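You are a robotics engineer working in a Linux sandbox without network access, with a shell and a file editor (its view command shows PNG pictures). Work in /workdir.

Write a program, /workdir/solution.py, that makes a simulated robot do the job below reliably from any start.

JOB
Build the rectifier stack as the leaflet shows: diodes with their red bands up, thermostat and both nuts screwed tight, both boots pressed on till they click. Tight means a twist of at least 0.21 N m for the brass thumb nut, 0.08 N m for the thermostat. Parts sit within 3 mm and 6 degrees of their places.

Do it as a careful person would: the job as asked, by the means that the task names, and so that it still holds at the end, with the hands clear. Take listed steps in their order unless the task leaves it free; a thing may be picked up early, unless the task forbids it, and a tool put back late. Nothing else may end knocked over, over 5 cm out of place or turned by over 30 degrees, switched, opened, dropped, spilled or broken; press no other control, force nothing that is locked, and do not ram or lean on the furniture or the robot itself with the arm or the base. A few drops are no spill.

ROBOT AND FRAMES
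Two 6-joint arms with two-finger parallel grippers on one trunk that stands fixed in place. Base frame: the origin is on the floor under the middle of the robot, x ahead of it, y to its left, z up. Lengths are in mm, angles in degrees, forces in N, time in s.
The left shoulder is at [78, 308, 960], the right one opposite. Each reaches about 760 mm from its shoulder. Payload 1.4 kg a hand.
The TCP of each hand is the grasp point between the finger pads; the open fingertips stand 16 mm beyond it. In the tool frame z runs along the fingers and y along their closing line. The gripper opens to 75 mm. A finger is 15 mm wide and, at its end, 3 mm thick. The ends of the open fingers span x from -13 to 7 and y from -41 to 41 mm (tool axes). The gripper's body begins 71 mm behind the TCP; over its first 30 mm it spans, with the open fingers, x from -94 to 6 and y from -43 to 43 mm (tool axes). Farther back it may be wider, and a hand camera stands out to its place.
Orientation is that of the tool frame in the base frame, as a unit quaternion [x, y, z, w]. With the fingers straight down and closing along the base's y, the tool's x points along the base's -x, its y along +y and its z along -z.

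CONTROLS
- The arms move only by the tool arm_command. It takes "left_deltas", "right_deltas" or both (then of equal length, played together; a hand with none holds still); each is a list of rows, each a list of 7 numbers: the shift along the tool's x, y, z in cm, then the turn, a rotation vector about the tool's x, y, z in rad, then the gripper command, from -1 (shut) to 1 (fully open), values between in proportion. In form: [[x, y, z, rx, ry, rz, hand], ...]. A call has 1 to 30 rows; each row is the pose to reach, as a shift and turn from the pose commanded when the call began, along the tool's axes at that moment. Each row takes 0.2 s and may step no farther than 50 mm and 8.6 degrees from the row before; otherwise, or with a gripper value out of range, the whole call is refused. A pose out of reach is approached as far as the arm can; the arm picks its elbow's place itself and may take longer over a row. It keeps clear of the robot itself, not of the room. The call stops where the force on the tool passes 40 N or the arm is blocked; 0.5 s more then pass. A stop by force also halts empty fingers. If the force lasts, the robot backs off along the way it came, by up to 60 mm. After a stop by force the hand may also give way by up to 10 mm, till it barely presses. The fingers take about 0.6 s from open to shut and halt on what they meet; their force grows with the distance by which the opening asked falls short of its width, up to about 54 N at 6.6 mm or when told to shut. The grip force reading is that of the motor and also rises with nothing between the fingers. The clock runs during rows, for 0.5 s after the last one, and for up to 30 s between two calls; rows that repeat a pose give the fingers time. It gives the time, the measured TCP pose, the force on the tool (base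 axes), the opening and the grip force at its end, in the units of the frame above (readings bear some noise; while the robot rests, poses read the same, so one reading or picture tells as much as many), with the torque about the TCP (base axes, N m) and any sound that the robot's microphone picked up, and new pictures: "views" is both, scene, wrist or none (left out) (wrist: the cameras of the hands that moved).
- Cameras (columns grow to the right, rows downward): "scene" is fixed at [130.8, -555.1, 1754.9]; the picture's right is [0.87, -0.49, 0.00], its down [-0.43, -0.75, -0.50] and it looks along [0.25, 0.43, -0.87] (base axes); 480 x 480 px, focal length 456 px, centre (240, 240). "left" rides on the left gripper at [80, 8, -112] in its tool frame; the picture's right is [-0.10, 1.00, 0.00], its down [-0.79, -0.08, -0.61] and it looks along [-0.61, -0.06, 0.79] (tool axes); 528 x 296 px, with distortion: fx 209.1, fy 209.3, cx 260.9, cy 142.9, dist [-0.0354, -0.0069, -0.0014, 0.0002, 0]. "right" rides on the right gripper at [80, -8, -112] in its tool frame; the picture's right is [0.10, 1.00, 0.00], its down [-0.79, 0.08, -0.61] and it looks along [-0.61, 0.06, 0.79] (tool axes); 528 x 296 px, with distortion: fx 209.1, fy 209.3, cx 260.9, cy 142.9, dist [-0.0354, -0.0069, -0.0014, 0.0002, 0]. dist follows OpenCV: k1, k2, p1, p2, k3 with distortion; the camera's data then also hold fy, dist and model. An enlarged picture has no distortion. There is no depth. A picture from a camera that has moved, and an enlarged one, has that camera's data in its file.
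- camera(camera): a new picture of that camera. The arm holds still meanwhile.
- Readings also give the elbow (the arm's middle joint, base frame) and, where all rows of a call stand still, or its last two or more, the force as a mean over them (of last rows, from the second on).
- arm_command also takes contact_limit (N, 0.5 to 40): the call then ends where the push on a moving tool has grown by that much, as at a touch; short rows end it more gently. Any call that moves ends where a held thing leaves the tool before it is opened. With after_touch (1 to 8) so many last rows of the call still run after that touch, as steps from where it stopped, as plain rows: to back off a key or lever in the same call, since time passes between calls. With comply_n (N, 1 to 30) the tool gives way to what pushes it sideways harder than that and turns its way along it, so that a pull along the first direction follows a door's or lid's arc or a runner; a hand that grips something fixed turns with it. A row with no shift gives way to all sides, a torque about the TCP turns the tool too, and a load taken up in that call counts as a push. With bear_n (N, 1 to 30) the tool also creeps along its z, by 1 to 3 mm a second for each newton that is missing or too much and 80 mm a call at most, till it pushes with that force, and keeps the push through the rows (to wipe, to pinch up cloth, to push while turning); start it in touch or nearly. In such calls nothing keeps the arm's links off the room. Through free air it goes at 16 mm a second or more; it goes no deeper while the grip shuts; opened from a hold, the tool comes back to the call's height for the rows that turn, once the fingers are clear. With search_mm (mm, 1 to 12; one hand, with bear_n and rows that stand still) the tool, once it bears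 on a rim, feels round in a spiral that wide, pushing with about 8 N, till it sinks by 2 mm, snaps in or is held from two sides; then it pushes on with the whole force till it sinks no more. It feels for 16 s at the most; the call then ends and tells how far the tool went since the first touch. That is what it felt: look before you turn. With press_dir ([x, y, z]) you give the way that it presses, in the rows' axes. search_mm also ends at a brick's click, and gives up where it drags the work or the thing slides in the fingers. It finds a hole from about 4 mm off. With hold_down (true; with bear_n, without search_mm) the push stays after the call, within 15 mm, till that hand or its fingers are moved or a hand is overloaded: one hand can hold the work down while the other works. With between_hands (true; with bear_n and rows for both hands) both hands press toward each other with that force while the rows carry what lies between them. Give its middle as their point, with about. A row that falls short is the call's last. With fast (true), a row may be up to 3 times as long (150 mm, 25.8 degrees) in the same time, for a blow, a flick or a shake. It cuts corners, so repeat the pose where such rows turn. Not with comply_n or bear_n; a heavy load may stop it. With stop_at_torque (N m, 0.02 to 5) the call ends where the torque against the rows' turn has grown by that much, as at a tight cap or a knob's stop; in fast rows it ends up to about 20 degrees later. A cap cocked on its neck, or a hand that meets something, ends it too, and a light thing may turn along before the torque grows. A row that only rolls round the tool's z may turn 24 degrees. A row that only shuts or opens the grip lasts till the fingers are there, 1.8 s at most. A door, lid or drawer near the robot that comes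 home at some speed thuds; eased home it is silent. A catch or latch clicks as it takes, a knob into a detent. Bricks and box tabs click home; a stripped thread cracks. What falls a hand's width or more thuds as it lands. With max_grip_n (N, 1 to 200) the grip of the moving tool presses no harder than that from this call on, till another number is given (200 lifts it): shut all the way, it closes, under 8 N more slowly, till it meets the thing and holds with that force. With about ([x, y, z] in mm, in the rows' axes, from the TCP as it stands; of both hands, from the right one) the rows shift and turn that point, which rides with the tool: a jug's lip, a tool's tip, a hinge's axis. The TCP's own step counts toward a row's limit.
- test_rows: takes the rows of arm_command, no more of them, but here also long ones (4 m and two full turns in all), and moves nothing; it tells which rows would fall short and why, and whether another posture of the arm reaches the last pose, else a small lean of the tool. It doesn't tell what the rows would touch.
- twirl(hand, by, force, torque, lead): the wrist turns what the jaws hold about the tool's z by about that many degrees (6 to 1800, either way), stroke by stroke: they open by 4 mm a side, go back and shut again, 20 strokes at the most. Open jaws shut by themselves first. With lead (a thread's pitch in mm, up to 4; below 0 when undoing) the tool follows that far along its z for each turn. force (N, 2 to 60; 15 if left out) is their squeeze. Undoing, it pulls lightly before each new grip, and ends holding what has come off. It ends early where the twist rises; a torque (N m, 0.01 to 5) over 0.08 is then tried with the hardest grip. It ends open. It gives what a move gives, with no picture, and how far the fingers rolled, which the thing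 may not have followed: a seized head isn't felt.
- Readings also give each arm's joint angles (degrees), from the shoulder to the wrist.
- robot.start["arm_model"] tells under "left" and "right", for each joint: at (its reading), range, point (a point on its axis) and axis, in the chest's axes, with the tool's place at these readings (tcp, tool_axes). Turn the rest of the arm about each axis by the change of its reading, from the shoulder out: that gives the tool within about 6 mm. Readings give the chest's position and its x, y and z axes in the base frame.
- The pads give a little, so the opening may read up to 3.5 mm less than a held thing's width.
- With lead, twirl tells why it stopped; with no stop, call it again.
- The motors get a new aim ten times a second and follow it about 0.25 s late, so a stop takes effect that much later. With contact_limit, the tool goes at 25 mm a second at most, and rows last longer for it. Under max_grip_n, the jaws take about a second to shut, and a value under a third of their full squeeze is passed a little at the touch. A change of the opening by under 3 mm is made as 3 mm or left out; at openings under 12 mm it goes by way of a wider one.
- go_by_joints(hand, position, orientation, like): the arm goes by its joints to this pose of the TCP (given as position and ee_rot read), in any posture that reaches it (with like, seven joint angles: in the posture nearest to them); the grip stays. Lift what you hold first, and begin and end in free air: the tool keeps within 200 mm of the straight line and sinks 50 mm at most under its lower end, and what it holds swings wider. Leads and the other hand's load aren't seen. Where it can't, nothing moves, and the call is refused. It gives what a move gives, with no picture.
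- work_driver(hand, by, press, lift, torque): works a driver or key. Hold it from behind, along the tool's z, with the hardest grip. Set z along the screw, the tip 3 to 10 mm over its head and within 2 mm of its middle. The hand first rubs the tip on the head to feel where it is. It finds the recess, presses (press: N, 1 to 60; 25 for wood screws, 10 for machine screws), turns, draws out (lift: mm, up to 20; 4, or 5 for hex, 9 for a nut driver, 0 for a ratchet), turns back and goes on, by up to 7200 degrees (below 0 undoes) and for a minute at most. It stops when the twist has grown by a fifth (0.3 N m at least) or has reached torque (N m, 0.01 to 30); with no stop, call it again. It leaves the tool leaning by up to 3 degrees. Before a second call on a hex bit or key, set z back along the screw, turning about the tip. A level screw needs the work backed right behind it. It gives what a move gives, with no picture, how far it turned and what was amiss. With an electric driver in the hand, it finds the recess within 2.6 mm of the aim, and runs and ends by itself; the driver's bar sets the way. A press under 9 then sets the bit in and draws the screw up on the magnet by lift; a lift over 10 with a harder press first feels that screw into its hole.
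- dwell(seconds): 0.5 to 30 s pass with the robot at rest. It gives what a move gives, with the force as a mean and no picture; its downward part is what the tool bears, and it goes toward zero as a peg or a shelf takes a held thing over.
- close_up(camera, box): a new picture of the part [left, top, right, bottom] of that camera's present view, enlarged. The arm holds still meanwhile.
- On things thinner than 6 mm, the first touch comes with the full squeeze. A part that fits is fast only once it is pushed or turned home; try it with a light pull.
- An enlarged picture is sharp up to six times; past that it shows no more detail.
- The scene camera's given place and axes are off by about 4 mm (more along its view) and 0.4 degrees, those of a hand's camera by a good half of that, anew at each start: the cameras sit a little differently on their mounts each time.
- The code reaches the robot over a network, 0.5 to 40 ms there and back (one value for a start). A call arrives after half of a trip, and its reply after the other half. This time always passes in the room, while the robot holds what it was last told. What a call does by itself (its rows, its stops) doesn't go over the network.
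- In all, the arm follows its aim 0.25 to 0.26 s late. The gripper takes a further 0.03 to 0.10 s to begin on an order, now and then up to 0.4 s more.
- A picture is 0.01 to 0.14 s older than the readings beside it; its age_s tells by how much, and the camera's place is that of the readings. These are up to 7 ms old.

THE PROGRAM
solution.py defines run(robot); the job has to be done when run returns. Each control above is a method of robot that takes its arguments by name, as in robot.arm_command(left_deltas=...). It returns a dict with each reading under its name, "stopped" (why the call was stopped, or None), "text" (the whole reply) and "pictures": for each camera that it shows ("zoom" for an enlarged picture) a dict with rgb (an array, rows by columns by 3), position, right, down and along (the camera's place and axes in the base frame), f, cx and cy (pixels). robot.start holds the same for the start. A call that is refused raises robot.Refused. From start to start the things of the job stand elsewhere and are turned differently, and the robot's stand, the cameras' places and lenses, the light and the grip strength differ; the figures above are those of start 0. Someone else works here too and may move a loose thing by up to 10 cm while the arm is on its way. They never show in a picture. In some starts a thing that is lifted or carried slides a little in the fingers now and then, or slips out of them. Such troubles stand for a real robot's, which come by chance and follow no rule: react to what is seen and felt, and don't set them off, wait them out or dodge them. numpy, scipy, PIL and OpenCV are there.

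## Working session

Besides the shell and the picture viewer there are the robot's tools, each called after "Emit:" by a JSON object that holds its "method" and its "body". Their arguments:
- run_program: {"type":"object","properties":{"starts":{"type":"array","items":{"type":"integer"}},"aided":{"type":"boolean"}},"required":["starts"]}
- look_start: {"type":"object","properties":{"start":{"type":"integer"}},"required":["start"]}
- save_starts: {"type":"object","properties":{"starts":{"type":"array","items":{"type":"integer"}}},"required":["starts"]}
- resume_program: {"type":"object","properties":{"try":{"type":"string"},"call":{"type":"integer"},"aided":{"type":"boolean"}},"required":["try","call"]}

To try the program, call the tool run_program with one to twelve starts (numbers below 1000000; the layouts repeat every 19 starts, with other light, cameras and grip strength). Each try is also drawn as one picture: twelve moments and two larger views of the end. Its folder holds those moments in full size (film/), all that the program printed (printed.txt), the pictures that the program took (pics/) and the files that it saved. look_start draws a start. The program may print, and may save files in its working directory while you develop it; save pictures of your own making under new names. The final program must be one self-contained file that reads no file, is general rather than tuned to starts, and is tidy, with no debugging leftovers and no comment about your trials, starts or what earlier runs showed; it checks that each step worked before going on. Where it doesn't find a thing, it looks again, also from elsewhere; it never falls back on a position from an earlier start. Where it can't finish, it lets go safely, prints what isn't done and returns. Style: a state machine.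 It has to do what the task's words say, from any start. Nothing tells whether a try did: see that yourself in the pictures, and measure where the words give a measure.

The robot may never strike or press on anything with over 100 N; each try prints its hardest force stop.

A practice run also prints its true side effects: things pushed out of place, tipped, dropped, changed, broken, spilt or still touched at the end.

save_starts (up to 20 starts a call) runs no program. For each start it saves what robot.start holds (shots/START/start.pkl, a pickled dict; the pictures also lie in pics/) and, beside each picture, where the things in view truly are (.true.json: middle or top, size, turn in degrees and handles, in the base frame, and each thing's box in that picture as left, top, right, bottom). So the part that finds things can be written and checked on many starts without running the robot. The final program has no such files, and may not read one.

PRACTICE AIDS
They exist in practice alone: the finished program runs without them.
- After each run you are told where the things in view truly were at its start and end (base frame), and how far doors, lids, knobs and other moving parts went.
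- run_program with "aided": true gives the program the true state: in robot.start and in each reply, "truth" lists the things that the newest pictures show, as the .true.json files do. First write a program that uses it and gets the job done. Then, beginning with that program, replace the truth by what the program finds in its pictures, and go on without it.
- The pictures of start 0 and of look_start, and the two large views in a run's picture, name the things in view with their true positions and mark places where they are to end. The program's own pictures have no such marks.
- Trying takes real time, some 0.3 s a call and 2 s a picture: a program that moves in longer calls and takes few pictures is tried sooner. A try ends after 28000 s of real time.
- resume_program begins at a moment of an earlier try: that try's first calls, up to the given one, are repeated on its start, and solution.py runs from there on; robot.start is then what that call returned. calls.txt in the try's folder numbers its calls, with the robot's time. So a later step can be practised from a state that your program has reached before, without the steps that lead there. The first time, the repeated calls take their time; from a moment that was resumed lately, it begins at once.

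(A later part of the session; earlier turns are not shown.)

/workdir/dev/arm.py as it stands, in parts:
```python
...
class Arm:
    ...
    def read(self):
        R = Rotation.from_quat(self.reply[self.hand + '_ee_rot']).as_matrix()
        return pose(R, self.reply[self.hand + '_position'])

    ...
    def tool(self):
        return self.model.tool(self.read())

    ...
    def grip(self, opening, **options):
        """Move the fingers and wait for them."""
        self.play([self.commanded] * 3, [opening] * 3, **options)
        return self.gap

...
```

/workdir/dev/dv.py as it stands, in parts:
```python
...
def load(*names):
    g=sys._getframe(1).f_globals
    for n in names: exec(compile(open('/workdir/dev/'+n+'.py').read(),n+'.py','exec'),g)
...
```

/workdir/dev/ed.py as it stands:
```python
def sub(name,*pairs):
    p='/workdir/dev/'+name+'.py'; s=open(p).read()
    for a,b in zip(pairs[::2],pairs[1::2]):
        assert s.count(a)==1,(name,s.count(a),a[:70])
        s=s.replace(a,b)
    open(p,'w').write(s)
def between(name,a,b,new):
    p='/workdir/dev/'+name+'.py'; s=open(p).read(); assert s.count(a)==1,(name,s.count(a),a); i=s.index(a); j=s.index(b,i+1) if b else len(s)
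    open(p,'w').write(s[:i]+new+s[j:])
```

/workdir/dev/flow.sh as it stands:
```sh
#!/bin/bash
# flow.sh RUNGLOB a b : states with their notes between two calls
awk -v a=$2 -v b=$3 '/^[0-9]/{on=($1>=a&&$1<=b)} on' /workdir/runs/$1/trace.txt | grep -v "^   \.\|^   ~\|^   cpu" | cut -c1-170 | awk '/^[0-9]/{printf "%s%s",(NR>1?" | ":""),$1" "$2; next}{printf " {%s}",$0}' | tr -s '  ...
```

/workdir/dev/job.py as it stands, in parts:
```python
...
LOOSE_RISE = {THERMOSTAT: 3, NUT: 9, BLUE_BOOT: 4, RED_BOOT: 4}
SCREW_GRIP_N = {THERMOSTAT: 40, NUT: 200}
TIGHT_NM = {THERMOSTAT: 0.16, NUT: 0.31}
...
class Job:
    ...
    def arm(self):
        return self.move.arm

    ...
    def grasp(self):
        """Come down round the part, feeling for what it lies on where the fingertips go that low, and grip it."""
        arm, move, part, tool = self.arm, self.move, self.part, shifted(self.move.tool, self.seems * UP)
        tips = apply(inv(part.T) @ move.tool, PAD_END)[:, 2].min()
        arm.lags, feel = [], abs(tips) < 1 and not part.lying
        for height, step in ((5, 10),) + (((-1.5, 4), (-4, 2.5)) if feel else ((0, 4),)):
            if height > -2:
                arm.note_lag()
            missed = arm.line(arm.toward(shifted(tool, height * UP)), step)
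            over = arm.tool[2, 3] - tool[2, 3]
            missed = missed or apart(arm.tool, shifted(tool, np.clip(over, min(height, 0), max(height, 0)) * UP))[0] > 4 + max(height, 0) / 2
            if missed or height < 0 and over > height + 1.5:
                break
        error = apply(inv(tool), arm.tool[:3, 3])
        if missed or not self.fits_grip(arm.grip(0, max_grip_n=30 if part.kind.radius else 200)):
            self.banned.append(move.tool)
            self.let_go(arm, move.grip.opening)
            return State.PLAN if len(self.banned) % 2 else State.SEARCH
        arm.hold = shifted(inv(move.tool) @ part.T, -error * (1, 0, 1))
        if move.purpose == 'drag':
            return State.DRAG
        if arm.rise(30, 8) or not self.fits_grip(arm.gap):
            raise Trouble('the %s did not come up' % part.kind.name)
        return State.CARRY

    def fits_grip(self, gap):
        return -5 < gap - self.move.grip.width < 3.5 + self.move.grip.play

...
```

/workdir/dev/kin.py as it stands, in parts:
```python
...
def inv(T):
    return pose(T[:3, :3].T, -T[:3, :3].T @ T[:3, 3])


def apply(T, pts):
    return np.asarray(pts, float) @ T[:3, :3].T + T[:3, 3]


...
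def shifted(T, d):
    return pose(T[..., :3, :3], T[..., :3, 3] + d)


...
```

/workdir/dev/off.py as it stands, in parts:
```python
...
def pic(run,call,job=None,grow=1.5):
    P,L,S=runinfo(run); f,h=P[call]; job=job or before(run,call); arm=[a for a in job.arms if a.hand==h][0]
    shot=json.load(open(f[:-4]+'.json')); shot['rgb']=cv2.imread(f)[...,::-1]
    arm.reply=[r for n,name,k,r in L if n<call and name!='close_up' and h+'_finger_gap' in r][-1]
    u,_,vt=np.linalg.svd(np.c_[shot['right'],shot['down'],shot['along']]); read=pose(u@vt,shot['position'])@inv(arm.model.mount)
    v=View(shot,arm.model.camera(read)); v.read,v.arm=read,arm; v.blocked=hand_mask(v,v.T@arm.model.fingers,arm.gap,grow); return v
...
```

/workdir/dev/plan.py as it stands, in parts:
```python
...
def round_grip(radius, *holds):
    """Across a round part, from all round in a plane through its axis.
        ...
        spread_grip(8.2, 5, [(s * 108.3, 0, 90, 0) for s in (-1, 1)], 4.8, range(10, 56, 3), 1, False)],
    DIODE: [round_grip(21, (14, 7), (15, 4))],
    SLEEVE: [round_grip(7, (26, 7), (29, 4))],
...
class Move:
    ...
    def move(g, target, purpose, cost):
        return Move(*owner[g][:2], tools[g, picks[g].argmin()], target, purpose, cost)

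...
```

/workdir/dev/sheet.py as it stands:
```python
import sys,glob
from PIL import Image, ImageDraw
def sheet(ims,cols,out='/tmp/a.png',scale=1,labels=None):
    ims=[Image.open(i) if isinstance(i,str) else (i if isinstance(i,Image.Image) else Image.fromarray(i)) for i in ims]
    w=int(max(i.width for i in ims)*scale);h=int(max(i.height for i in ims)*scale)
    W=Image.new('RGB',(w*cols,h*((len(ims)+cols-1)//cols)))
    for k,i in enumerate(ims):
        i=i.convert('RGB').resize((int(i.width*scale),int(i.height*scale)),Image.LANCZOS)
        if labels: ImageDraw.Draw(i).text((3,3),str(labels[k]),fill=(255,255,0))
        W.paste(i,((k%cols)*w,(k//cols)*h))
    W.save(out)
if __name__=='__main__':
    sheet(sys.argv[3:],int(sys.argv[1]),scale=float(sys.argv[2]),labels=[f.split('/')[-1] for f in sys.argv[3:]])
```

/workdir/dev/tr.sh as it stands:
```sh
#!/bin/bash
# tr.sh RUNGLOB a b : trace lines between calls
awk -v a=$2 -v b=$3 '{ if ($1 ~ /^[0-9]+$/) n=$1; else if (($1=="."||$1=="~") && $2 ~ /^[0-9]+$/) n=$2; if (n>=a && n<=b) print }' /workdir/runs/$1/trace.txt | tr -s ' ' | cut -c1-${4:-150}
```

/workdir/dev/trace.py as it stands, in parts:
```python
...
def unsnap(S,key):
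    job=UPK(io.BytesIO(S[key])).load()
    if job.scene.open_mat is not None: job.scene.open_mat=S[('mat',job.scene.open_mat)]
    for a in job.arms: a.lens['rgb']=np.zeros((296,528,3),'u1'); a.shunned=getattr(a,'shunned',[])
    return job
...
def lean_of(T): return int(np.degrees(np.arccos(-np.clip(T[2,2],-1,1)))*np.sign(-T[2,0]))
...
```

```bash
cd /workdir/dev; grep -v "^   \." /workdir/runs/046_start147/trace.txt; ./tr.sh '045*142' 326 433 150 | tac | awk '!/~/ || !s[$2 $3]++' | tac | head -90
```

```text
resume left 0.33 0.00
resume right 0.17 0.00
n 7 gap 0.00 dt 3.5 0.10
n 7 gap 0.00 dt 1.1 0.10
n 7 gap 0.00 dt 1.1 0.10
open 43.2
n 4 gap 0.70 dt 3.5 0.10
n 4 gap 0.70 dt 1.1 0.10
n 4 gap 0.70 dt 1.1 0.10
open 42.6
n 10 gap 0.00 dt 3.5 0.20
n 10 gap 0.00 dt 1.1 0.10
n 10 gap 0.00 dt 1.1 0.10
open 42.6
n 30 gap 0.00 dt 2.7 30.4
n 30 gap 0.00 dt 1.1 30.5
n 30 gap 0.00 dt 1.2 30.7
open 42.8
END 161 cpu 0.05
 . 326 l hover z 806.0 lag [-2.9 1.9 -3.2] [0.60 0.60 0.20] F [0 1 -2] tq 0.01 gap 40.9 
 . 327 l insert z 801.7 lag [-2.4 1.8 0.44] [0.50 0.60 0.40] F [0 1 4] tq -0.01 gap 40.9 
 . 328 l hover z 807.1 lag [-1.6 1.7 -2.1] [0.50 0.60 0.30] F [2 -1 -2] tq 0.01 gap 40.9 
 . 329 l insert z 801.7 lag [-1.4 1.4 0.52] [0.30 0.50 0.40] F [0 -1 2] tq 0.02 gap 40.9 
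 . 330 l hover z 810.6 lag [-1.5 1.9 -2.7] [0.50 0.70 0.30] F [1 -2 -2] tq 0.03 gap 40.9 
330 ALIGN diode
 ~ 332 look_at_base 0.76/0.76 n107 d [0.11 0.39 0.55] r [-0.23 -0.00 0.03]
 ~ 332 look_in_hand 0.62/0.62 n126 d [0.05 0.00 -0.20] r [-0.06 -0.02 0.02]
332 INSERT diode
 . 333 l hover z 808.5 lag [-1.1 2.6 -0.42] [0.40 0.30 0.10] F [0 0 -1] tq -0.03 gap 40.9 
 . 334 l insert z 801.4 lag [-1.8 1.9 0.91] [0.40 0.20 0.10] F [-3 2 4] tq -0.05 gap 40.9 
 . 335 l hover z 806.7 lag [-1.6 1.7 -1.9] [0.40 0.20 0.20] F [1 -1 -3] tq 0.00 gap 40.9 
 . 336 l insert z 801.4 lag [-1.5 1.1 1.3] [0.20 0.10 -0.00] F [-3 2 4] tq 0.00 gap 40.9 
 . 337 l hover z 806.0 lag [-1.4 1.1 -2.1] [0.30 0.20 -0.00] F [0 0 -2] tq 0.00 gap 40.9 
 . 338 l insert z 801.3 lag [-1.2 0.85 1.2] [0.20 0.10 -0.10] F [0 0 5] tq 0.00 gap 40.9 
 . 339 l hover z 809.2 lag [-2.2 1.9 -3.0] [0.30 0.50 -0.20] F [0 0 -3] tq 0.00 gap 40.9 
339 ALIGN diode
 ~ 341 look_at_base 0.77/0.77 n113 d [0.03 -0.13 0.44] r [-0.21 0.04 0.04]
 ~ 341 look_in_hand 0.61/0.61 n126 d [-0.06 0.01 0.20] r [0.02 0.01 -0.01]
341 INSERT diode
 . 342 l hover z 807.1 lag [-2.0 1.9 -1.2] [0.30 0.30 -0.20] F [-2 1 0] tq -0.05 gap 40.9 
 . 343 l insert z 801.4 lag [-2.1 1.6 0.96] [0.20 0.40 0.00] F [-2 4 9] tq -0.05 gap 40.9 
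 . 344 l hover z 805.7 lag [-1.4 1.8 -2.8] [0.30 0.40 0.30] F [3 -2 -2] tq 0.01 gap 40.9 
 . 345 l insert z 801.6 lag [-1.9 1.4 0.87] [0.10 0.40 0.20] F [0 1 3] tq 0.04 gap 40.9 
 . 346 l hover z 806.2 lag [-1.4 2.6 -2.6] [0.30 0.40 0.20] F [0 1 -3] tq 0.01 gap 40.9 
 . 347 l insert z 801.6 lag [-2.1 2.0 0.82] [0.20 0.50 0.20] F [-1 2 3] tq -0.02 gap 40.9 
 . 348 l hover z 810.7 lag [-1.9 1.7 -2.2] [0.20 0.50 0.20] F [-3 2 -1] tq 0.02 gap 40.9 
348 ALIGN diode
 ~ 350 look_at_base 0.73/0.73 n107 d [0.26 0.25 0.39] r [-0.14 0.03 -0.04]
 ~ 350 look_in_hand 0.62/0.62 n126 d [0.06 -0.01 -0.20] r [-0.04 -0.02 0.02]
350 INSERT diode
 . 351 l hover z 807.5 lag [-2.5 2.3 -0.92] [0.50 0.50 0.10] F [-2 1 -1] tq 0.06 gap 40.9 
 . 352 l insert z 801.2 lag [-2.0 2.3 0.84] [0.50 0.70 0.30] F [-3 2 5] tq 0.04 gap 40.9 
 . 353 l hover z 806.2 lag [-1.6 1.4 -2.1] [0.40 0.60 0.10] F [1 -1 -2] tq 0.04 gap 40.9 
 . 354 l insert z 801.4 lag [-1.3 1.3 1.2] [0.50 0.60 0.10] F [0 0 4] tq -0.01 gap 40.9 
 . 355 l hover z 806.9 lag [-0.51 1.6 -1.2] [0.40 0.50 -0.10] F [-1 2 -3] tq -0.02 gap 40.9 
 . 356 l insert z 801.0 lag [-1.6 1.3 1.2] [0.40 0.60 -0.20] F [-3 2 6] tq 0.05 gap 40.9 
 . 357 l hover z 809.1 lag [-2.4 1.4 -2.8] [0.40 0.80 0.10] F [0 0 -3] tq 0.02 gap 40.9 
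357 ALIGN diode
 ~ 359 look_at_base 0.78/0.78 n110 d [-0.24 -0.17 0.42] r [-0.20 0.03 -0.00]
 ~ 359 look_in_hand 0.63/0.63 n126 d [-0.01 -0.04 0.14] r [0.10 0.04 -0.05]
359 INSERT diode
 TROUBLE the diode does not go on
359 RECOVER diode
 . 360 l recover z 835.9 lag [-2.4 1.3 -3.2] [0.40 0.30 -0.10] F [0 -1 -4] tq 0.01 gap 40.9 
360 CARRY diode
 ~ 361 look_in_hand 0.63/0.63 n126 d [-0.04 -0.03 -0.04] r [0.04 -0.04 -0.01]
362 ALIGN diode
 ~ 364 look_at_base 0.77/0.77 n102 d [0.30 0.64 0.06] r [-0.23 0.05 0.09]
 ~ 364 look_in_hand 0.64/0.64 n127 d [0.10 0.10 -0.14] r [-0.13 0.01 0.06]
364 INSERT diode
 . 365 l hover z 805.9 lag [-2.0 1.4 0.10] [0.40 0.40 0.20] F [0 0 -1] tq 0.00 gap 40.9 
 . 366 l insert z 800.8 lag [-2.4 1.5 3.0] [0.30 0.40 -0.20] F [0 2 9] tq -0.04 gap 40.9 
 . 367 l hover z 802.9 lag [-2.1 1.5 -2.9] [0.30 0.50 -0.10] F [-1 0 -2] tq -0.02 gap 40.9 
 . 368 l insert z 800.9 lag [-2.0 1.7 2.2] [0.10 0.50 -0.10] F [0 0 8] tq -0.03 gap 40.9 
 . 369 l hover z 804.7 lag [-2.3 1.7 -2.1] [0.20 0.50 -0.20] F [5 -2 -4] tq 0.02 gap 40.9 
 . 370 l insert z 800.8 lag [-2.0 2.0 1.7] [0.10 0.40 -0.20] F [-1 1 7] tq 0.00 gap 40.9 
 . 371 l hover z 808.9 lag [-2.5 1.9 -2.2] [0.30 0.50 -0.00] F [2 0 -3] tq -0.07 gap 40.9 
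371 ALIGN diode
 ~ 373 look_at_base 0.76/0.77 n116 d [-1.2 -1.9 0.48] r [-0.22 0.01 -0.23]
 ~ 373 look_in_hand 0.60/0.60 n126 d [-0.07 -0.02 0.14] r [0.02 0.00 -0.01]
373 INSERT diode
 . 374 l hover z 807.6 lag [-2.0 2.1 -0.54] [0.30 0.40 0.20] F [1 1 -1] tq -0.08 gap 40.9 
 . 375 l insert z 801.4 lag [-2.6 2.4 1.00] [0.50 0.60 -0.00] F [-2 3 6] tq -0.03 gap 40.9 
 . 376 l hover z 805.2 lag [-3.3 2.3 -3.2] [0.50 0.40 0.00] F [-1 1 -4] tq 0.02 gap 40.9 
 . 377 l insert z 801.3 lag [-2.4 2.4 0.82] [0.60 0.40 0.10] F [-2 2 4] tq -0.04 gap 40.9 
 . 378 l hover z 805.6 lag [-1.8 2.3 -2.9] [0.60 0.40 0.10] F [4 -2 -4] tq 0.07 gap 40.9 
 . 379 l insert z 801.4 lag [-2.1 2.2 0.76] [0.40 0.50 0.20] F [-3 3 4] tq -0.03 gap 40.9 
 . 380 l hover z 810.8 lag [-2.2 3.3 -1.9] [0.40 0.50 0.20] F [2 -1 -2] tq -0.01 gap 40.9 
380 ALIGN diode
 ~ 382 look_at_base 0.80/0.81 n109 d [0.78 0.96 0.68] r [-0.25 0.00 0.11]
 ~ 382 look_in_hand 0.63/0.63 n126 d [-0.06 -0.00 0.12] r [-0.02 -0.01 0.01]
382 INSERT diode
 . 383 l hover z 808.8 lag [-1.9 3.2 -0.10] [0.40 0.60 0.10] F [-1 2 1] tq 0.00 gap 40.9 
 . 384 l insert z 801.3 lag [-2.1 2.5 0.60] [0.40 0.60 -0.10] F [1 1 5] tq -0.01 gap 40.9 
 . 385 l hover z 805.2 lag [-2.9 2.1 -3.6] [0.50 0.70 0.00] F [1 0 -1] tq 0.01 gap 40.9 
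 . 386 l insert z 801.4 lag [-1.9 2.4 0.54] [0.50 0.70 0.00] F [0 0 6] tq 0.01 gap 40.9 
 . 387 l hover z 806.5 lag [-1.9 2.3 -2.4] [0.50 0.60 -0.10] F [2 -1 -2] tq 0.02 gap 40.9 
 . 388 l insert z 801.4 lag [-1.5 2.5 0.76] [0.40 0.40 -0.10] F [1 1 3] tq -0.01 gap 40.9 
 . 389 l hover z 809.2 lag [-2.4 1.8 -3.4] [0.40 0.40 -0.10] F [1 -1 -2] tq 0.01 gap 40.9 
389 ALIGN diode
 ~ 391 look_at_base 0.80/0.80 n114 d [-0.60 -0.47 0.36] r [-0.22 0.02 -0.08]
 ~ 391 look_in_hand 0.61/0.61 n126 d [0.06 -0.01 -0.21] r [0.01 0.01 -0.00]
391 INSERT diode
 . 392 l hover z 806.7 lag [-2.2 1.7 -1.9] [0.40 0.30 -0.00] F [-1 2 0] tq -0.03 gap 40.9 
 . 393 l insert z 801.4 lag [-1.7 2.1 0.35] [0.40 0.20 0.10] F [-3 2 5] tq -0.02 gap 40.9 
 . 394 l hover z 806.5 lag [-1.7 1.9 -2.6] [0.40 0.30 0.20] F [1 -2 -1] tq 0.03 gap 40.9 
 . 395 l insert z 801.3 lag [-2.1 1.6 0.54] [0.30 0.10 0.10] F [0 1 3] tq 0.00 gap 40.9 
 . 396 l hover z 806.0 lag [-1.9 2.3 -2.8] [0.30 0.40 -0.10] F [1 0 -4] tq -0.01 gap 40.9 
 . 397 l insert z 801.5 lag [-1.7 2.4 0.58] [0.40 0.40 0.10] F [-3 1 4] tq -0.01 gap 40.9 
```

```bash
cd /workdir/dev; R=/workdir/runs/045_start142; ./flow.sh '045*142' 261 452; ./tr.sh '045*142' 405 436 130 | tac | awk '!/~/ || !s[$2 $3]++' | tac | grep -v "^ \. .*hover"; python3 - <<'E'
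import cv2,numpy as np
R='/workdir/runs/045_start142/'
ims=[cv2.imread(R+f) for f in ('o0332_look_at_base.jpg','o0332_look_in_hand.jpg','o0304_look_at_seat.jpg')]
print([i.shape for i in ims])
cv2.imwrite('/tmp/b0.jpg',ims[0][:,1056:]); cv2.imwrite('/tmp/b1.jpg',ims[0][:,:1056])
E
python3 sheet.py 2 0.75 /tmp/b0.jpg /tmp/b1.jpg $R/o0332_look_in_hand.jpg $R/o0304_look_at_seat.jpg
```

```text
261 CHOOSE_PART | 261 PLAN {move relay left lean 40 w 11 cost 14.7 from [646 27 740] r 646 to [405 265 730]} | 261 INSPECT | 263 GRASP | 267 CARRY | 268 SET_DOWN | 276 PLAN {move build left lean 9 w 54 cost 1.7 from [405 265 730] r 347 to [401 32 779]} | 276 INSPECT | 278 GRASP | 283 CARRY | 285 ALIGN | 287 INSERT | 291 ALIGN | 293 INSERT | 297 LOWER | 302 VERIFY {CHECK 0.89 190 [-0.17 -0.73 0.35] 0.01 0.30 } | 304 CHOOSE_PART | 304 PLAN {move build left lean 30 w 42 cost 2.5 from [657 193 729] r 606 to [402 33 779]} | 304 INSPECT | 306 GRASP | 310 CARRY | 312 ALIGN | 314 INSERT | 321 ALIGN | 323 INSERT | 330 ALIGN | 332 INSERT | 339 ALIGN | 341 INSERT | 348 ALIGN | 350 INSERT | 357 ALIGN | 359 INSERT {TROUBLE the diode does not go on} | 359 RECOVER | 360 CARRY | 362 ALIGN | 364 INSERT | 371 ALIGN | 373 INSERT | 380 ALIGN | 382 INSERT | 389 ALIGN | 391 INSERT | 398 ALIGN | 400 INSERT | 407 ALIGN | 409 INSERT {TROUBLE the diode does not go on} | 409 RECOVER | 410 SET_DOWN | 417 PLAN {move build left lean 14 w 42 cost 0.33 from [550 81 729] r 536 to [403 33 779]} | 417 INSPECT | 419 GRASP | 423 CARRY | 425 ALIGN | 427 INSERT | 429 LOWER | 431 VERIFY {CHECK 0.72 147 [0.51 -1.00 0.01] -0.47 0.50 } | 433 CHOOSE_PART | 433 PLAN {move build left lean 10 w 42 cost 0.01 from [338 462 729] r 321 to [385 81 779]} | 433 INSPECT | 435 GRASP | 439 CARRY | 441 ALIGN | 443 INSERT | 447 LOWER | 450 VERIFY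 {CHECK 0.71 145 [-0.02 -0.87 -0.10] -0.64 0.44 } | 452 CHOOSE_PART | 452 PLAN {move build left lean 10 w 42 cost 0.09 from [391 540 729] r 408 to [418 -18 779]} | 452 INSPECT
 . 406 l insert z 801.5 lag [-2.0 2.3 1.1] [0.30 0.60 0.20] F [0 0 6] tq -0.01 gap 40.9 
407 ALIGN diode
 ~ 409 look_at_base 0.81/0.82 n112 d [1.2 0.72 0.52] r [-0.22 0.03 0.16]
 ~ 409 look_in_hand 0.64/0.64 n126 d [0.14 -0.03 -0.18] r [0.11 0.88 -0.03]
409 INSERT diode
 TROUBLE the diode does not go on
409 RECOVER diode
 . 410 l recover z 836.1 lag [-1.7 1.8 -2.9] [0.40 0.40 0.10] F [0 0 -3] tq 0.03 gap 40.9 
410 SET_DOWN diode
 ~ 412 look_in_hand 0.61/0.61 n127 d [-0.07 -0.01 0.17] r [0.10 0.02 -0.03]
 . 413 l set_down z 752.6 lag [-3.6 1.2 -2.2] [0.10 0.60 -0.50] F [0 0 2] tq -0.02 gap 40.9 
 . 414 l set_down z 747.7 lag [-3.4 1.2 -1.5] [-0.00 0.60 -0.40] F [-3 1 1] tq -0.02 gap 40.9 
 . 415 l grip z 748.6 lag [-1.7 0.72 -0.54] [-0.30 0.40 -0.10] F [-2 0 0] tq -0.03 gap 55.9 
 . 416 l rise z 785.0 lag [0.47 -0.12 -2.1] [-0.30 0.20 -0.10] F [-3 0 0] tq -0.01 gap 55.9 
 ~ 417 look_at 0.65/0.66 n184 d [-0.49 0.86 -0.28] r [0.13 0.57 -0.02]
417 PLAN diode
 move build left lean 14 w 42 cost 0.33 from [550 81 729] r 536 to [403 33 779]
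417 INSPECT diode
 ~ 419 look_at 0.64/0.65 n180 d [1.5 -0.75 -1.5] r [-0.92 -0.41 0.82]
419 GRASP diode
 . 420 l grasp z 756.3 lag [-0.03 -0.30 0.39] [-0.10 0.10 0.00] F [-5 3 2] tq 0.00 gap 55.9 
 . 421 l grasp z 750.1 lag [-1.3 0.06 -0.87] [0.00 0.50 0.00] F [4 -1 0] tq 0.05 gap 55.9 
 . 422 l grip z 749.9 lag [-0.35 0.66 -1.1] [-0.00 0.30 0.00] F [-5 3 0] tq 0.02 gap 40.9 
 . 423 l rise z 778.4 lag [-1.5 1.1 -2.6] [0.10 0.50 0.00] F [8 -4 -2] tq 0.04 gap 40.9 
423 CARRY diode
 ~ 424 look_in_hand 0.58/0.58 n129 d [-2.8 -0.19 -0.15] r [-0.42 -1.3 0.04]
425 ALIGN diode
 ~ 427 look_at_base 0.91/0.91 n115 d [-1.8 -0.61 0.11] r [-0.08 0.09 -0.23]
 ~ 427 look_in_hand 0.76/0.76 n123 d [2.4 0.30 -2.9] r [0.00 1.7 -0.02]
427 INSERT diode
 . 429 l insert z 801.1 lag [-1.0 1.5 2.8] [0.10 0.30 0.10] F [0 1 5] tq -0.05 gap 40.9 
429 LOWER diode
 . 430 l grip z 800.9 lag [-0.01 1.8 2.6] [0.30 -0.20 0.10] F [-1 3 6] tq -0.04 gap 50.8 
 . 431 l rise z 825.2 lag [1.4 0.87 -3.1] [0.20 -0.20 0.00] F [0 0 -1] tq -0.02 gap 50.8 
431 VERIFY diode
 ~ 433 look_at_base 0.92/0.92 n118 d [-0.10 -1.2 0.39] r [-0.05 0.06 -0.02]
 ~ 433 look_at_seat 0.72/0.73 n147 d [-0.24 -0.24 -0.47] r [0.11 0.39 -0.00]
 CHECK 0.72 147 [0.51 -1.00 0.01] -0.47 0.50 
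433 CHOOSE_PART 
433 PLAN diode
 move build left lean 10 w 42 cost 0.01 from [338 462 729] r 321 to [385 81 779]
433 INSPECT diode
 ~ 435 look_at 0.64/0.65 n181 d [1.6 0.92 -0.33] r [-0.28 -1.0 0.17]
435 GRASP diode
 . 436 l grasp z 757.4 lag [0.23 1.3 0.43] [-0.10 0.00 -0.10] F [0 0 2] tq 0.04 gap 55.9 
[(592, 2112, 3), (592, 1056, 3), (592, 1056, 3)]
```

View /tmp/a.png

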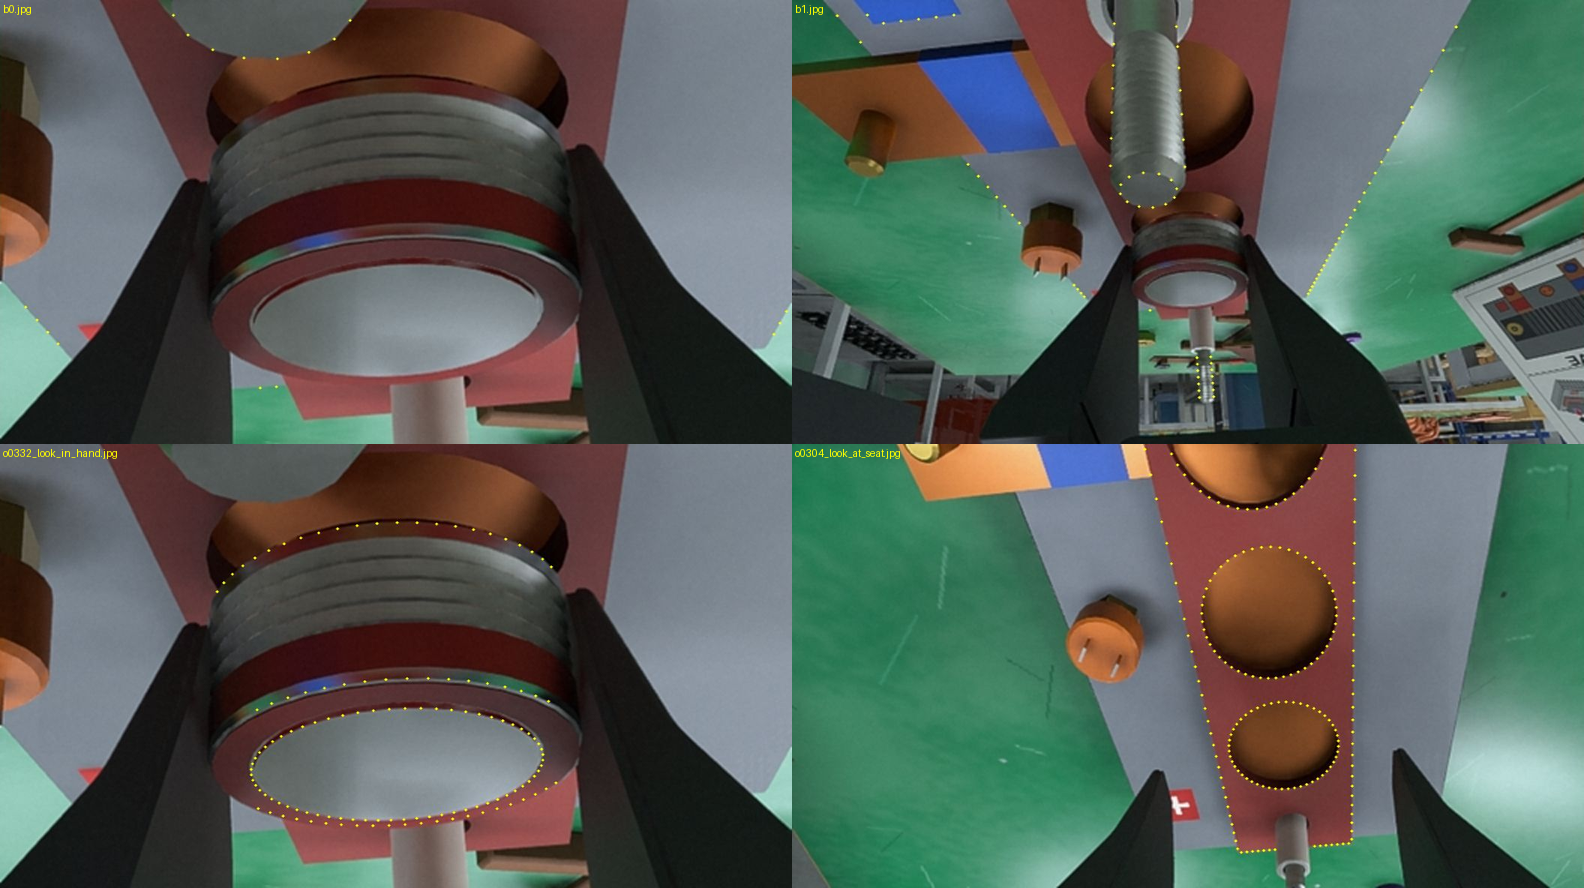

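```bash
cd /workdir/dev; ./tr.sh '045*142' 306 320 130 | grep -v "^ \. .*hover"; grep -h -A3 "CARRY diode\|ALIGN diode" /workdir/runs/04[2-5]_*/trace.txt | grep look_in_hand | awk '{print $4}' | cut -d/ -f1 | sort | uniq -c | tr -s ' \n' ' '; cat > /tmp/d1.py <<'E'
exec(open('/workdir/dev/off.py').read())
ims=[]
for run,n in (('045_start142',332),('045_start142',427),('045_start142',419),('045_start142',450)):
    v=pic(run,n); ims.append(cv2.resize(v.rgb[...,::-1],None,fx=1.5,fy=1.5,interpolation=cv2.INTER_CUBIC))
cv2.imwrite('/tmp/a.png',np.vstack([np.hstack(ims[:2]),np.hstack(ims[2:])]))
E
python3 /tmp/d1.py
```

```text
 ~ 306 look_at 0.64/0.65 n181 d [0.15 -1.4 -0.05] r [-0.10 0.75 0.39]
 ~ 306 look_at 0.64/0.65 n181 d [0.15 -1.4 -0.05] r [-0.10 0.75 0.39]
306 GRASP diode
 . 307 l grasp z 757.8 lag [0.47 0.10 1.8] [-0.30 -0.20 -0.40] F [-1 0 1] tq -0.03 gap 55.9 
 . 308 l grasp z 751.1 lag [1.00 0.31 0.97] [-0.20 0.10 -0.10] F [-9 2 1] tq -0.03 gap 55.9 
 . 309 l grip z 748.4 lag [-1.3 1.1 -1.8] [0.10 0.50 -0.00] F [5 0 0] tq 0.01 gap 40.9 
 . 310 l rise z 776.7 lag [-2.4 0.75 -3.5] [0.10 0.70 0.00] F [0 1 -2] tq 0.00 gap 40.9 
310 CARRY diode
 ~ 311 look_in_hand 0.55/0.62 n127 d [-4.5 0.07 -2.4] r [-0.12 -0.56 0.08]
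312 ALIGN diode
 ~ 314 look_at_base 0.78/0.79 n110 d [-0.99 -2.4 -0.04] r [-0.21 0.04 -0.21]
 ~ 314 look_in_hand 0.64/0.64 n127 d [-0.07 -0.02 0.10] r [0.02 -0.00 -0.01]
314 INSERT diode
 . 316 l insert z 800.6 lag [-1.5 2.4 2.0] [0.70 0.60 0.00] F [-5 3 10] tq -0.01 gap 40.9 
 . 318 l insert z 801.0 lag [-1.9 1.9 1.8] [0.30 0.50 -0.10] F [-2 4 6] tq -0.04 gap 40.9 
 . 320 l insert z 801.1 lag [-1.4 1.4 1.8] [0.30 0.50 -0.10] F [-4 3 6] tq -0.01 gap 40.9 
 1 0.55 1 0.56 1 0.57 5 0.58 1 0.59 5 0.60 5 0.61 6 0.62 10 0.63 9 0.64 7 0.65 9 0.66 16 0.67 13 0.68 12 0.69 17 0.70 15 0.71 16 0.72 17 0.73 10 0.74 9 0.75 7 0.76 9 0.77 9 0.78 3 0.79 1 0.80 2 0.81 Traceback (most recent call last):
  File "/tmp/d1.py", line 4, in <module>
    v=pic(run,n); ims.append(cv2.resize(v.rgb[...,::-1],None,fx=1.5,fy=1.5,interpolation=cv2.INTER_CUBIC))
  File "<string>", line 17, in pic
KeyError: 450
```

View /tmp/a.png

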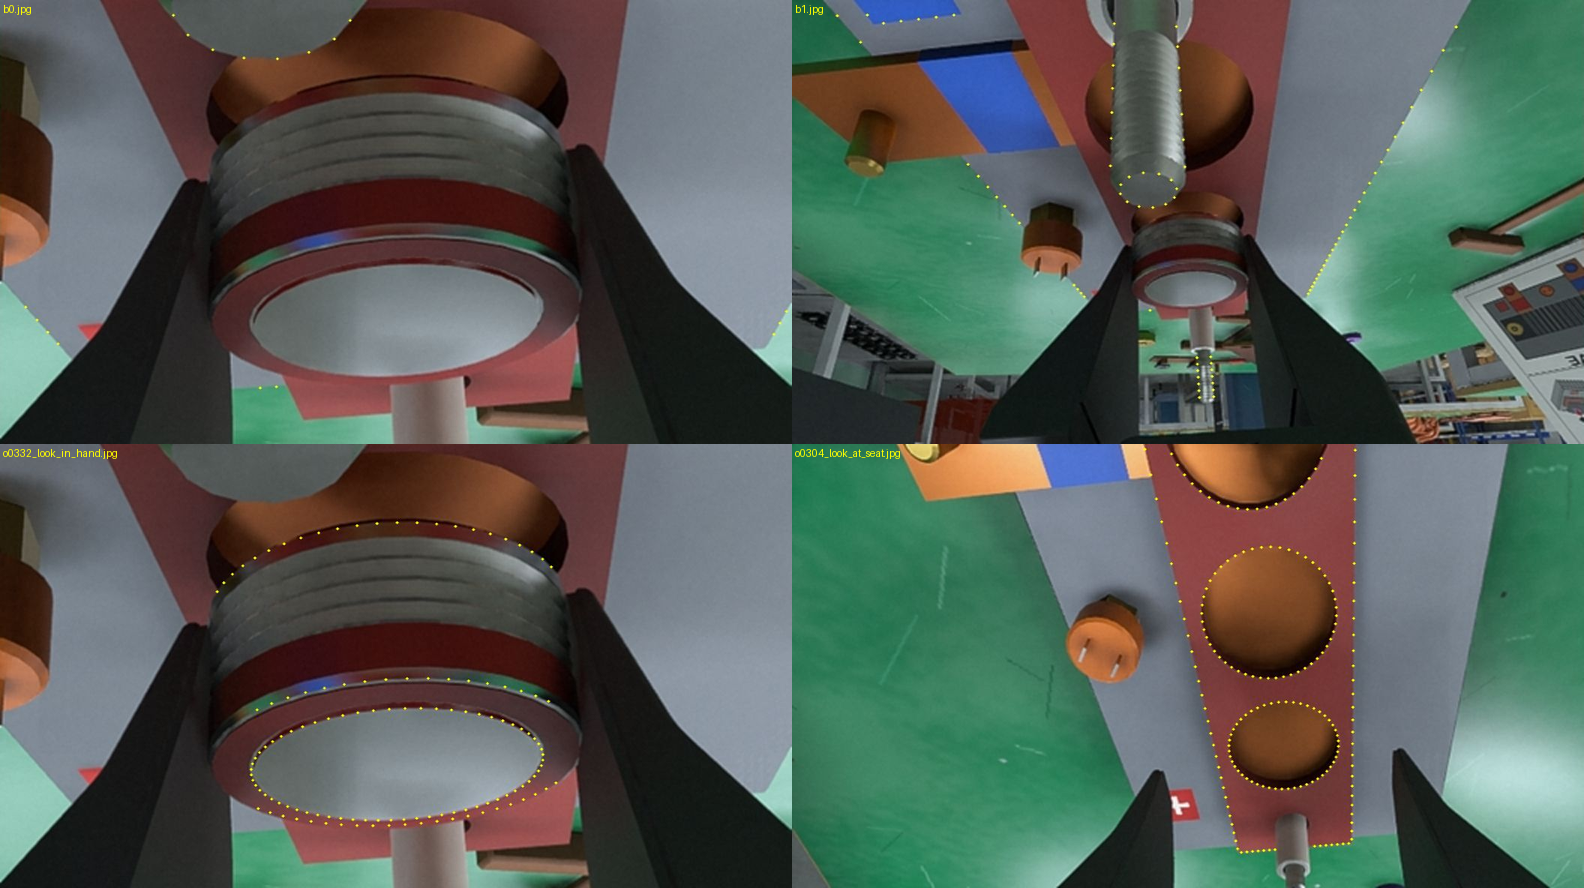

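```bash
cd /workdir/dev; python3 - <<'E'
exec(open('/workdir/dev/ed.py').read())
sub('plan',"round_grip(21, (14, 7), (15, 4))","round_grip(21, (16.5, 6.5), (17, 4))")
sub('job',"""        error = apply(inv(tool), arm.tool[:3, 3])
        if missed or not self.fits_grip(arm.grip(0, max_grip_n=30 if part.kind.radius else 200)):
""","""        firm = 30 if part.kind.radius else 200
        squeezes = (GENTLE_N,) + (firm,) * (move.purpose != 'drag') if part.kind.radius and (part.lying or move.purpose == 'drag') else (firm,)
        if missed or not all(self.fits_grip(arm.grip(0, max_grip_n=squeeze)) for squeeze in squeezes):
""","""        arm.hold = shifted(inv(move.tool) @ part.T, -error * (1, 0, 1))
""","""        arm.hold = shifted(inv(move.tool) @ part.T, -apply(inv(tool), arm.tool[:3, 3]) * (1, 0, 1))
""","""SCREW_GRIP_N =""","""GENTLE_N = 7
SCREW_GRIP_N =""")
E
R=/workdir/runs/045_start136; ./flow.sh '045*136' 730 890; ./tr.sh '045*136' 735 775 130 | tac | awk '!/~/ || !s[$2 $3]++' | tac | grep -v "^ \. .*hover"
```

```text
731 VERIFY {CHECK 0.59 113 [0.43 -0.17 -0.27] 0.24 0.83 } | 733 CHOOSE_PART | 733 PLAN {move build left lean -24 w 19.0 cost 12.0 from [442 494 739] r 431 lying to [372 69 779]} | 733 INSPECT | 735 GRASP | 739 CARRY | 742 ALIGN | 744 INSERT | 751 ALIGN | 754 ALIGN | 757 ALIGN | 759 INSERT | 766 ALIGN | 768 INSERT | 775 ALIGN | 777 INSERT | 784 ALIGN | 786 INSERT | 793 ALIGN | 795 INSERT {TROUBLE the blue boot does not go on} | 795 RECOVER | 796 CARRY | 798 ALIGN | 801 ALIGN | 803 INSERT | 810 ALIGN | 812 INSERT | 814 LOWER | 816 ALIGN | 818 INSERT | 820 LOWER | 822 ALIGN | 824 INSERT | 826 LOWER | 829 ALIGN | 831 INSERT | 838 ALIGN | 840 INSERT | 844 LOWER | 847 VERIFY {CHECK 0.31 131 [7.5 0.31 6.0] 0.88 4.8 NOT} {CHECK 0.25 179 [5.9 0.94 10.9] 7.5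 5.7 NOT} | 852 PLAN {move build right lean 14 w 19.0 cost 0.38 from [374 65 785] r 481 to [372 69 779]} | 852 INSPECT | 857 GRASP | 861 CARRY | 863 ALIGN | 865 INSERT | 867 LOWER | 870 VERIFY {CHECK 0.79 186 [0.37 -0.28 1.8] -3.4 0.30 } | 872 PRESS | 884 VERIFY {CHECK 0.80 153 [0.84 -0.31 -0.05] -0.86 0.18 } | 886 CHOOSE_PART | 886 PLAN {move build left lean -24 w 19.0 cost 11.7 from [388 252 739] r 334 lying to [307 -23 803]} | 886 INSPECT | 888 GRASP
 ~ 735 look_at 0.69/0.71 n155 d [-1.5 -1.7 2.4] r [0.90 0.22 3.8]
735 GRASP blue boot
 . 736 l grasp z 752.3 lag [-0.20 0.81 1.1] [0.00 0.00 -0.30] F [0 2 0] tq -0.03 gap 32.6 
 . 737 l grasp z 748.1 lag [-0.33 -0.26 2.1] [-0.20 0.10 -0.40] F [1 2 3] tq 0.04 gap 32.6 
 . 738 l grip z 748.1 lag [-0.13 -0.76 2.1] [-0.60 -0.10 0.00] F [0 1 3] tq -0.01 gap 18.2 
 . 739 l rise z 775.5 lag [0.66 -0.91 -0.47] [-0.30 -0.20 0.10] F [0 0 -2] tq 0.00 gap 18.2 
739 CARRY blue boot
 ~ 740 look_in_hand 0.54/0.55 n95 d [2.4 0.65 -3.7] r [0.23 -3.1 -0.18]
742 ALIGN blue boot
 ~ 744 look_at_base 0.50/0.52 n214 d [-1.9 2.9 2.2] r [-0.02 -0.16 -0.59]
 ~ 744 look_in_hand 0.64/0.64 n92 d [-0.11 0.15 0.44] r [-0.16 0.82 0.37]
744 INSERT blue boot
 . 746 l insert z 811.4 lag [0.84 -1.1 3.5] [-0.60 -0.60 -0.60] F [0 -1 2] tq 0.02 gap 18.2 
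 . 748 l insert z 811.2 lag [0.66 -1.7 3.3] [-0.60 -0.50 -0.70] F [0 0 4] tq 0.01 gap 18.2 
 . 750 l insert z 811.6 lag [0.41 -1.8 3.8] [-0.60 -0.70 -0.70] F [0 0 2] tq 0.04 gap 18.2 
751 ALIGN blue boot
 ~ 753 look_at_base 0.47/0.48 n211 d [-4.1 1.9 1.6] r [-0.12 0.26 -0.81]
 ~ 753 look_in_hand 0.62/0.62 n100 d [-0.17 0.07 0.29] r [0.04 -0.01 -0.07]
754 ALIGN blue boot
 ~ 756 look_at_base 0.52/0.53 n200 d [4.0 -0.90 1.9] r [-0.12 -0.03 0.94]
 ~ 756 look_in_hand 0.64/0.64 n99 d [0.03 -0.09 -0.06] r [-0.04 -0.10 0.08]
757 ALIGN blue boot
 ~ 759 look_at_base 0.57/0.57 n185 d [2.1 -2.8 1.1] r [-0.08 0.31 -0.49]
 ~ 759 look_in_hand 0.65/0.65 n94 d [0.05 0.04 -0.07] r [0.07 -0.06 -0.07]
759 INSERT blue boot
 . 761 l insert z 812.0 lag [1.6 -1.5 4.4] [-0.50 -0.90 -0.10] F [0 1 3] tq 0.02 gap 18.2 
 . 763 l insert z 811.7 lag [0.76 -2.1 4.2] [-0.80 -0.70 -0.40] F [-1 2 6] tq 0.02 gap 18.2 
 . 765 l insert z 811.9 lag [0.36 -1.9 4.4] [-0.70 -0.40 -0.60] F [-1 0 5] tq 0.02 gap 18.2 
766 ALIGN blue boot
 ~ 768 look_at_base 0.52/0.53 n199 d [-0.39 -0.18 1.8] r [-0.10 0.22 -0.50]
 ~ 768 look_in_hand 0.64/0.64 n103 d [0.05 -0.04 -0.07] r [0.07 0.10 -0.07]
768 INSERT blue boot
 . 770 l insert z 811.2 lag [0.82 -1.4 3.1] [-0.50 -0.70 -0.30] F [-2 0 3] tq 0.04 gap 18.2 
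 . 772 l insert z 811.7 lag [-0.34 -1.6 3.6] [-0.60 -0.40 -0.30] F [-1 1 4] tq 0.05 gap 18.2 
 . 774 l insert z 811.8 lag [1.1 -1.3 3.9] [-0.60 -0.90 -0.30] F [-2 0 4] tq 0.10 gap 18.2 
775 ALIGN blue boot
```

```bash
cd /workdir/dev; R=/workdir/runs/045_start136; python3 sheet.py 1 0.62 $R/o0744_look_at_base.jpg $R/o0753_look_at_base.jpg $R/o0768_look_at_base.jpg;  cp /tmp/a.png /tmp/b.png; python3 sheet.py 3 0.5 $R/o0735_look_at.jpg $R/o0744_look_in_hand.jpg $R/o0768_look_in_hand.jpg
```

```text
(no output)
```

View /tmp/b.png

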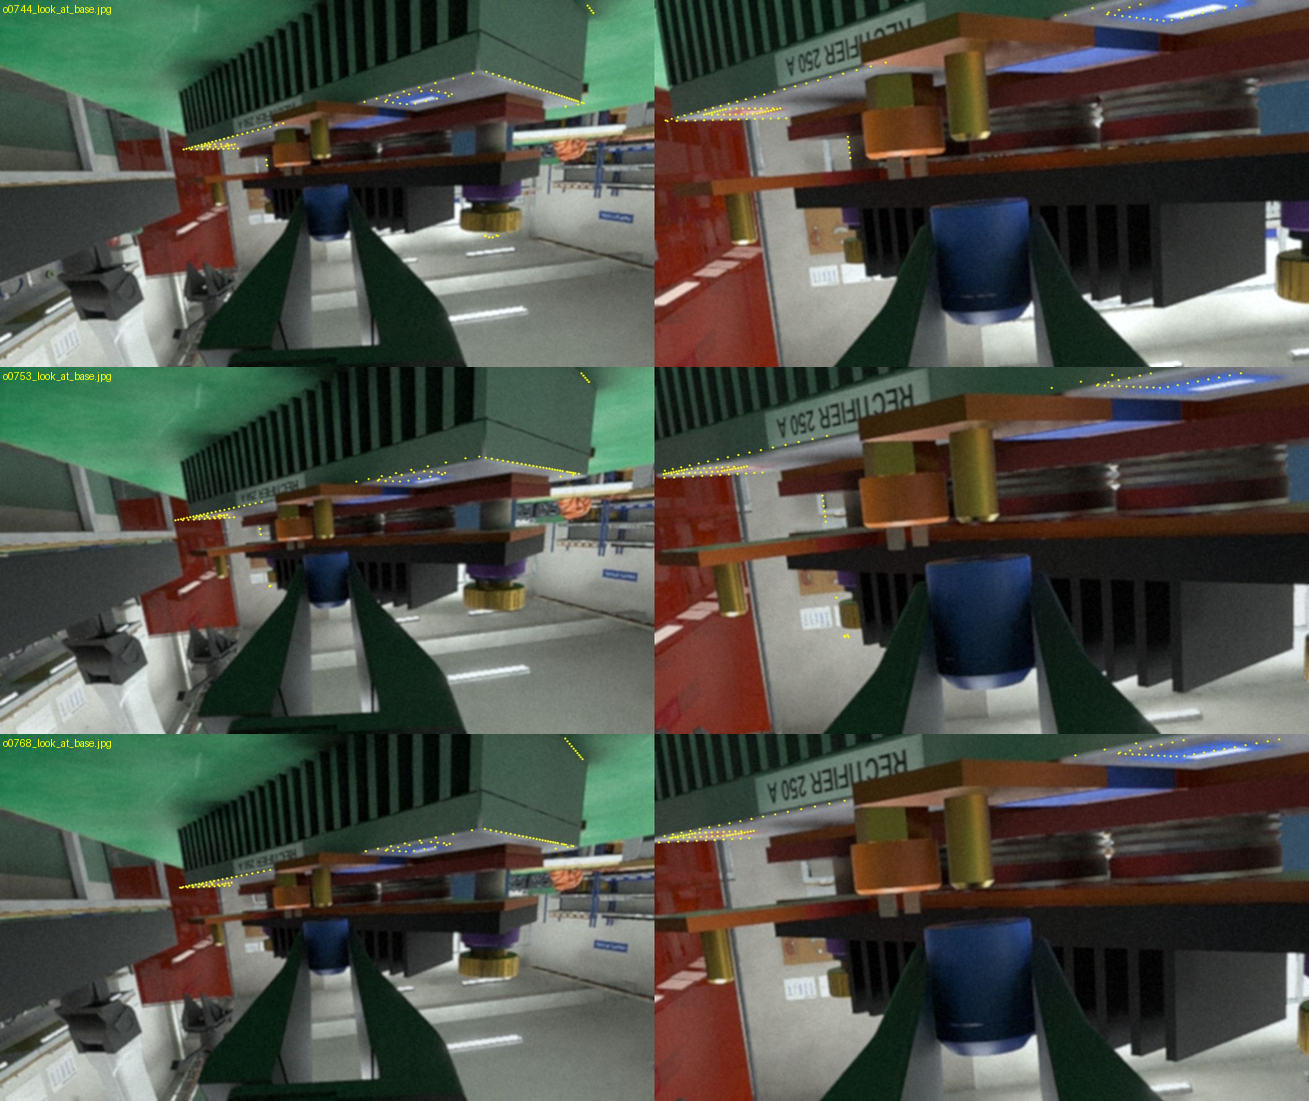

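```bash
cd /workdir/dev; cat > taps.py <<'E'
exec(open('/workdir/dev/off.py').read())
import collections
T=collections.defaultdict(list)
for d in sorted(sum((glob.glob('/workdir/runs/'+g) for g in sys.argv[1:]),[])):
    run=os.path.basename(d)
    if not os.path.exists(d+'/snaps.pkl'): continue
    S=pickle.load(open(d+'/snaps.pkl','rb')); keys=[k for k in S if k[0]!='mat']
    hov=[int(l.split()[1]) for l in open(d+'/trace.txt') if l.startswith('   .') and l.split()[3] in('insert','wiggle')]
    cur=None
    for i,k in enumerate(keys):
        if k[1]=='ALIGN' and keys[i-1][1]=='CARRY':
            job=unsnap(S,k); cur=[job.part.kind.name,lean_of(job.arm.tool),k[0]]
        elif cur and k[1] not in('ALIGN','INSERT','LOWER'):
            T[cur[0]].append((cur[1],sum(cur[2]<h<=k[0] for h in hov),k[1][0],run[9:])); cur=None
for n,v in T.items():
    base=min(x[1] for x in v); print(n,len(v),'base',base,'| fine leans',dict(sorted(collections.Counter(10*round(x[0]/10) for x in v if x[1]<=base+1 and x[2]=='V').items())),'| slow',*['%d:%d%s(%s)'%(x[0],x[1],x[2].strip('V'),x[3]) for x in sorted(v) if x[1]>base+1 or x[2]!='V'])
E
python3 taps.py '04[2-5]*'
```

```text
thermostat 17 base 1 | fine leans {-40: 15, 10: 1} | slow -37:3(149)
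sleeve 34 base 1 | fine leans {10: 26, 20: 8} | slow
lower bar 17 base 3 | fine leans {0: 4, 10: 10, 20: 3} | slow
locator 18 base 0 | fine leans {} | slow 5:4(134) 9:3(135) 9:3(140) 9:3(142) 9:3(146) 9:3(148) 9:3(150) 9:3(159) 10:3(133) 10:3(141) 10:3(143) 10:3(149) 10:3(158) 14:3(138) 14:3(151) 14:3(170) 44:0R(134) 44:3(136)
diode 53 base 1 | fine leans {-20: 1, -10: 2, 10: 40, 20: 4, 30: 1} | slow 9:4(133) 9:4(170) 15:5(149) 29:15R(142) 29:15R(142)
upper bar 17 base 3 | fine leans {0: 1, 10: 9, 20: 3, 50: 1} | slow 14:5(142) 18:5(136) 47:9(151)
upper heat sink 17 base 3 | fine leans {10: 15, 30: 1} | slow 18:5(136)
collar 35 base 2 | fine leans {10: 23, 20: 7, 30: 2} | slow 28:3R(138) 28:4(141) 50:12(138)
washer 34 base 2 | fine leans {10: 10, 20: 19, 30: 2} | slow 19:8(158) 24:4(141) 24:5R(158)
nut 31 base 1 | fine leans {-10: 1, 0: 1, 10: 14, 20: 8, 30: 7} | slow
blue boot 16 base 1 | fine leans {-40: 9, 10: 2, 60: 3} | slow 64:15R(136) 65:11(136)
red boot 14 base 1 | fine leans {-40: 8, 60: 4} | slow -39:4(142) 61:12(133)
```

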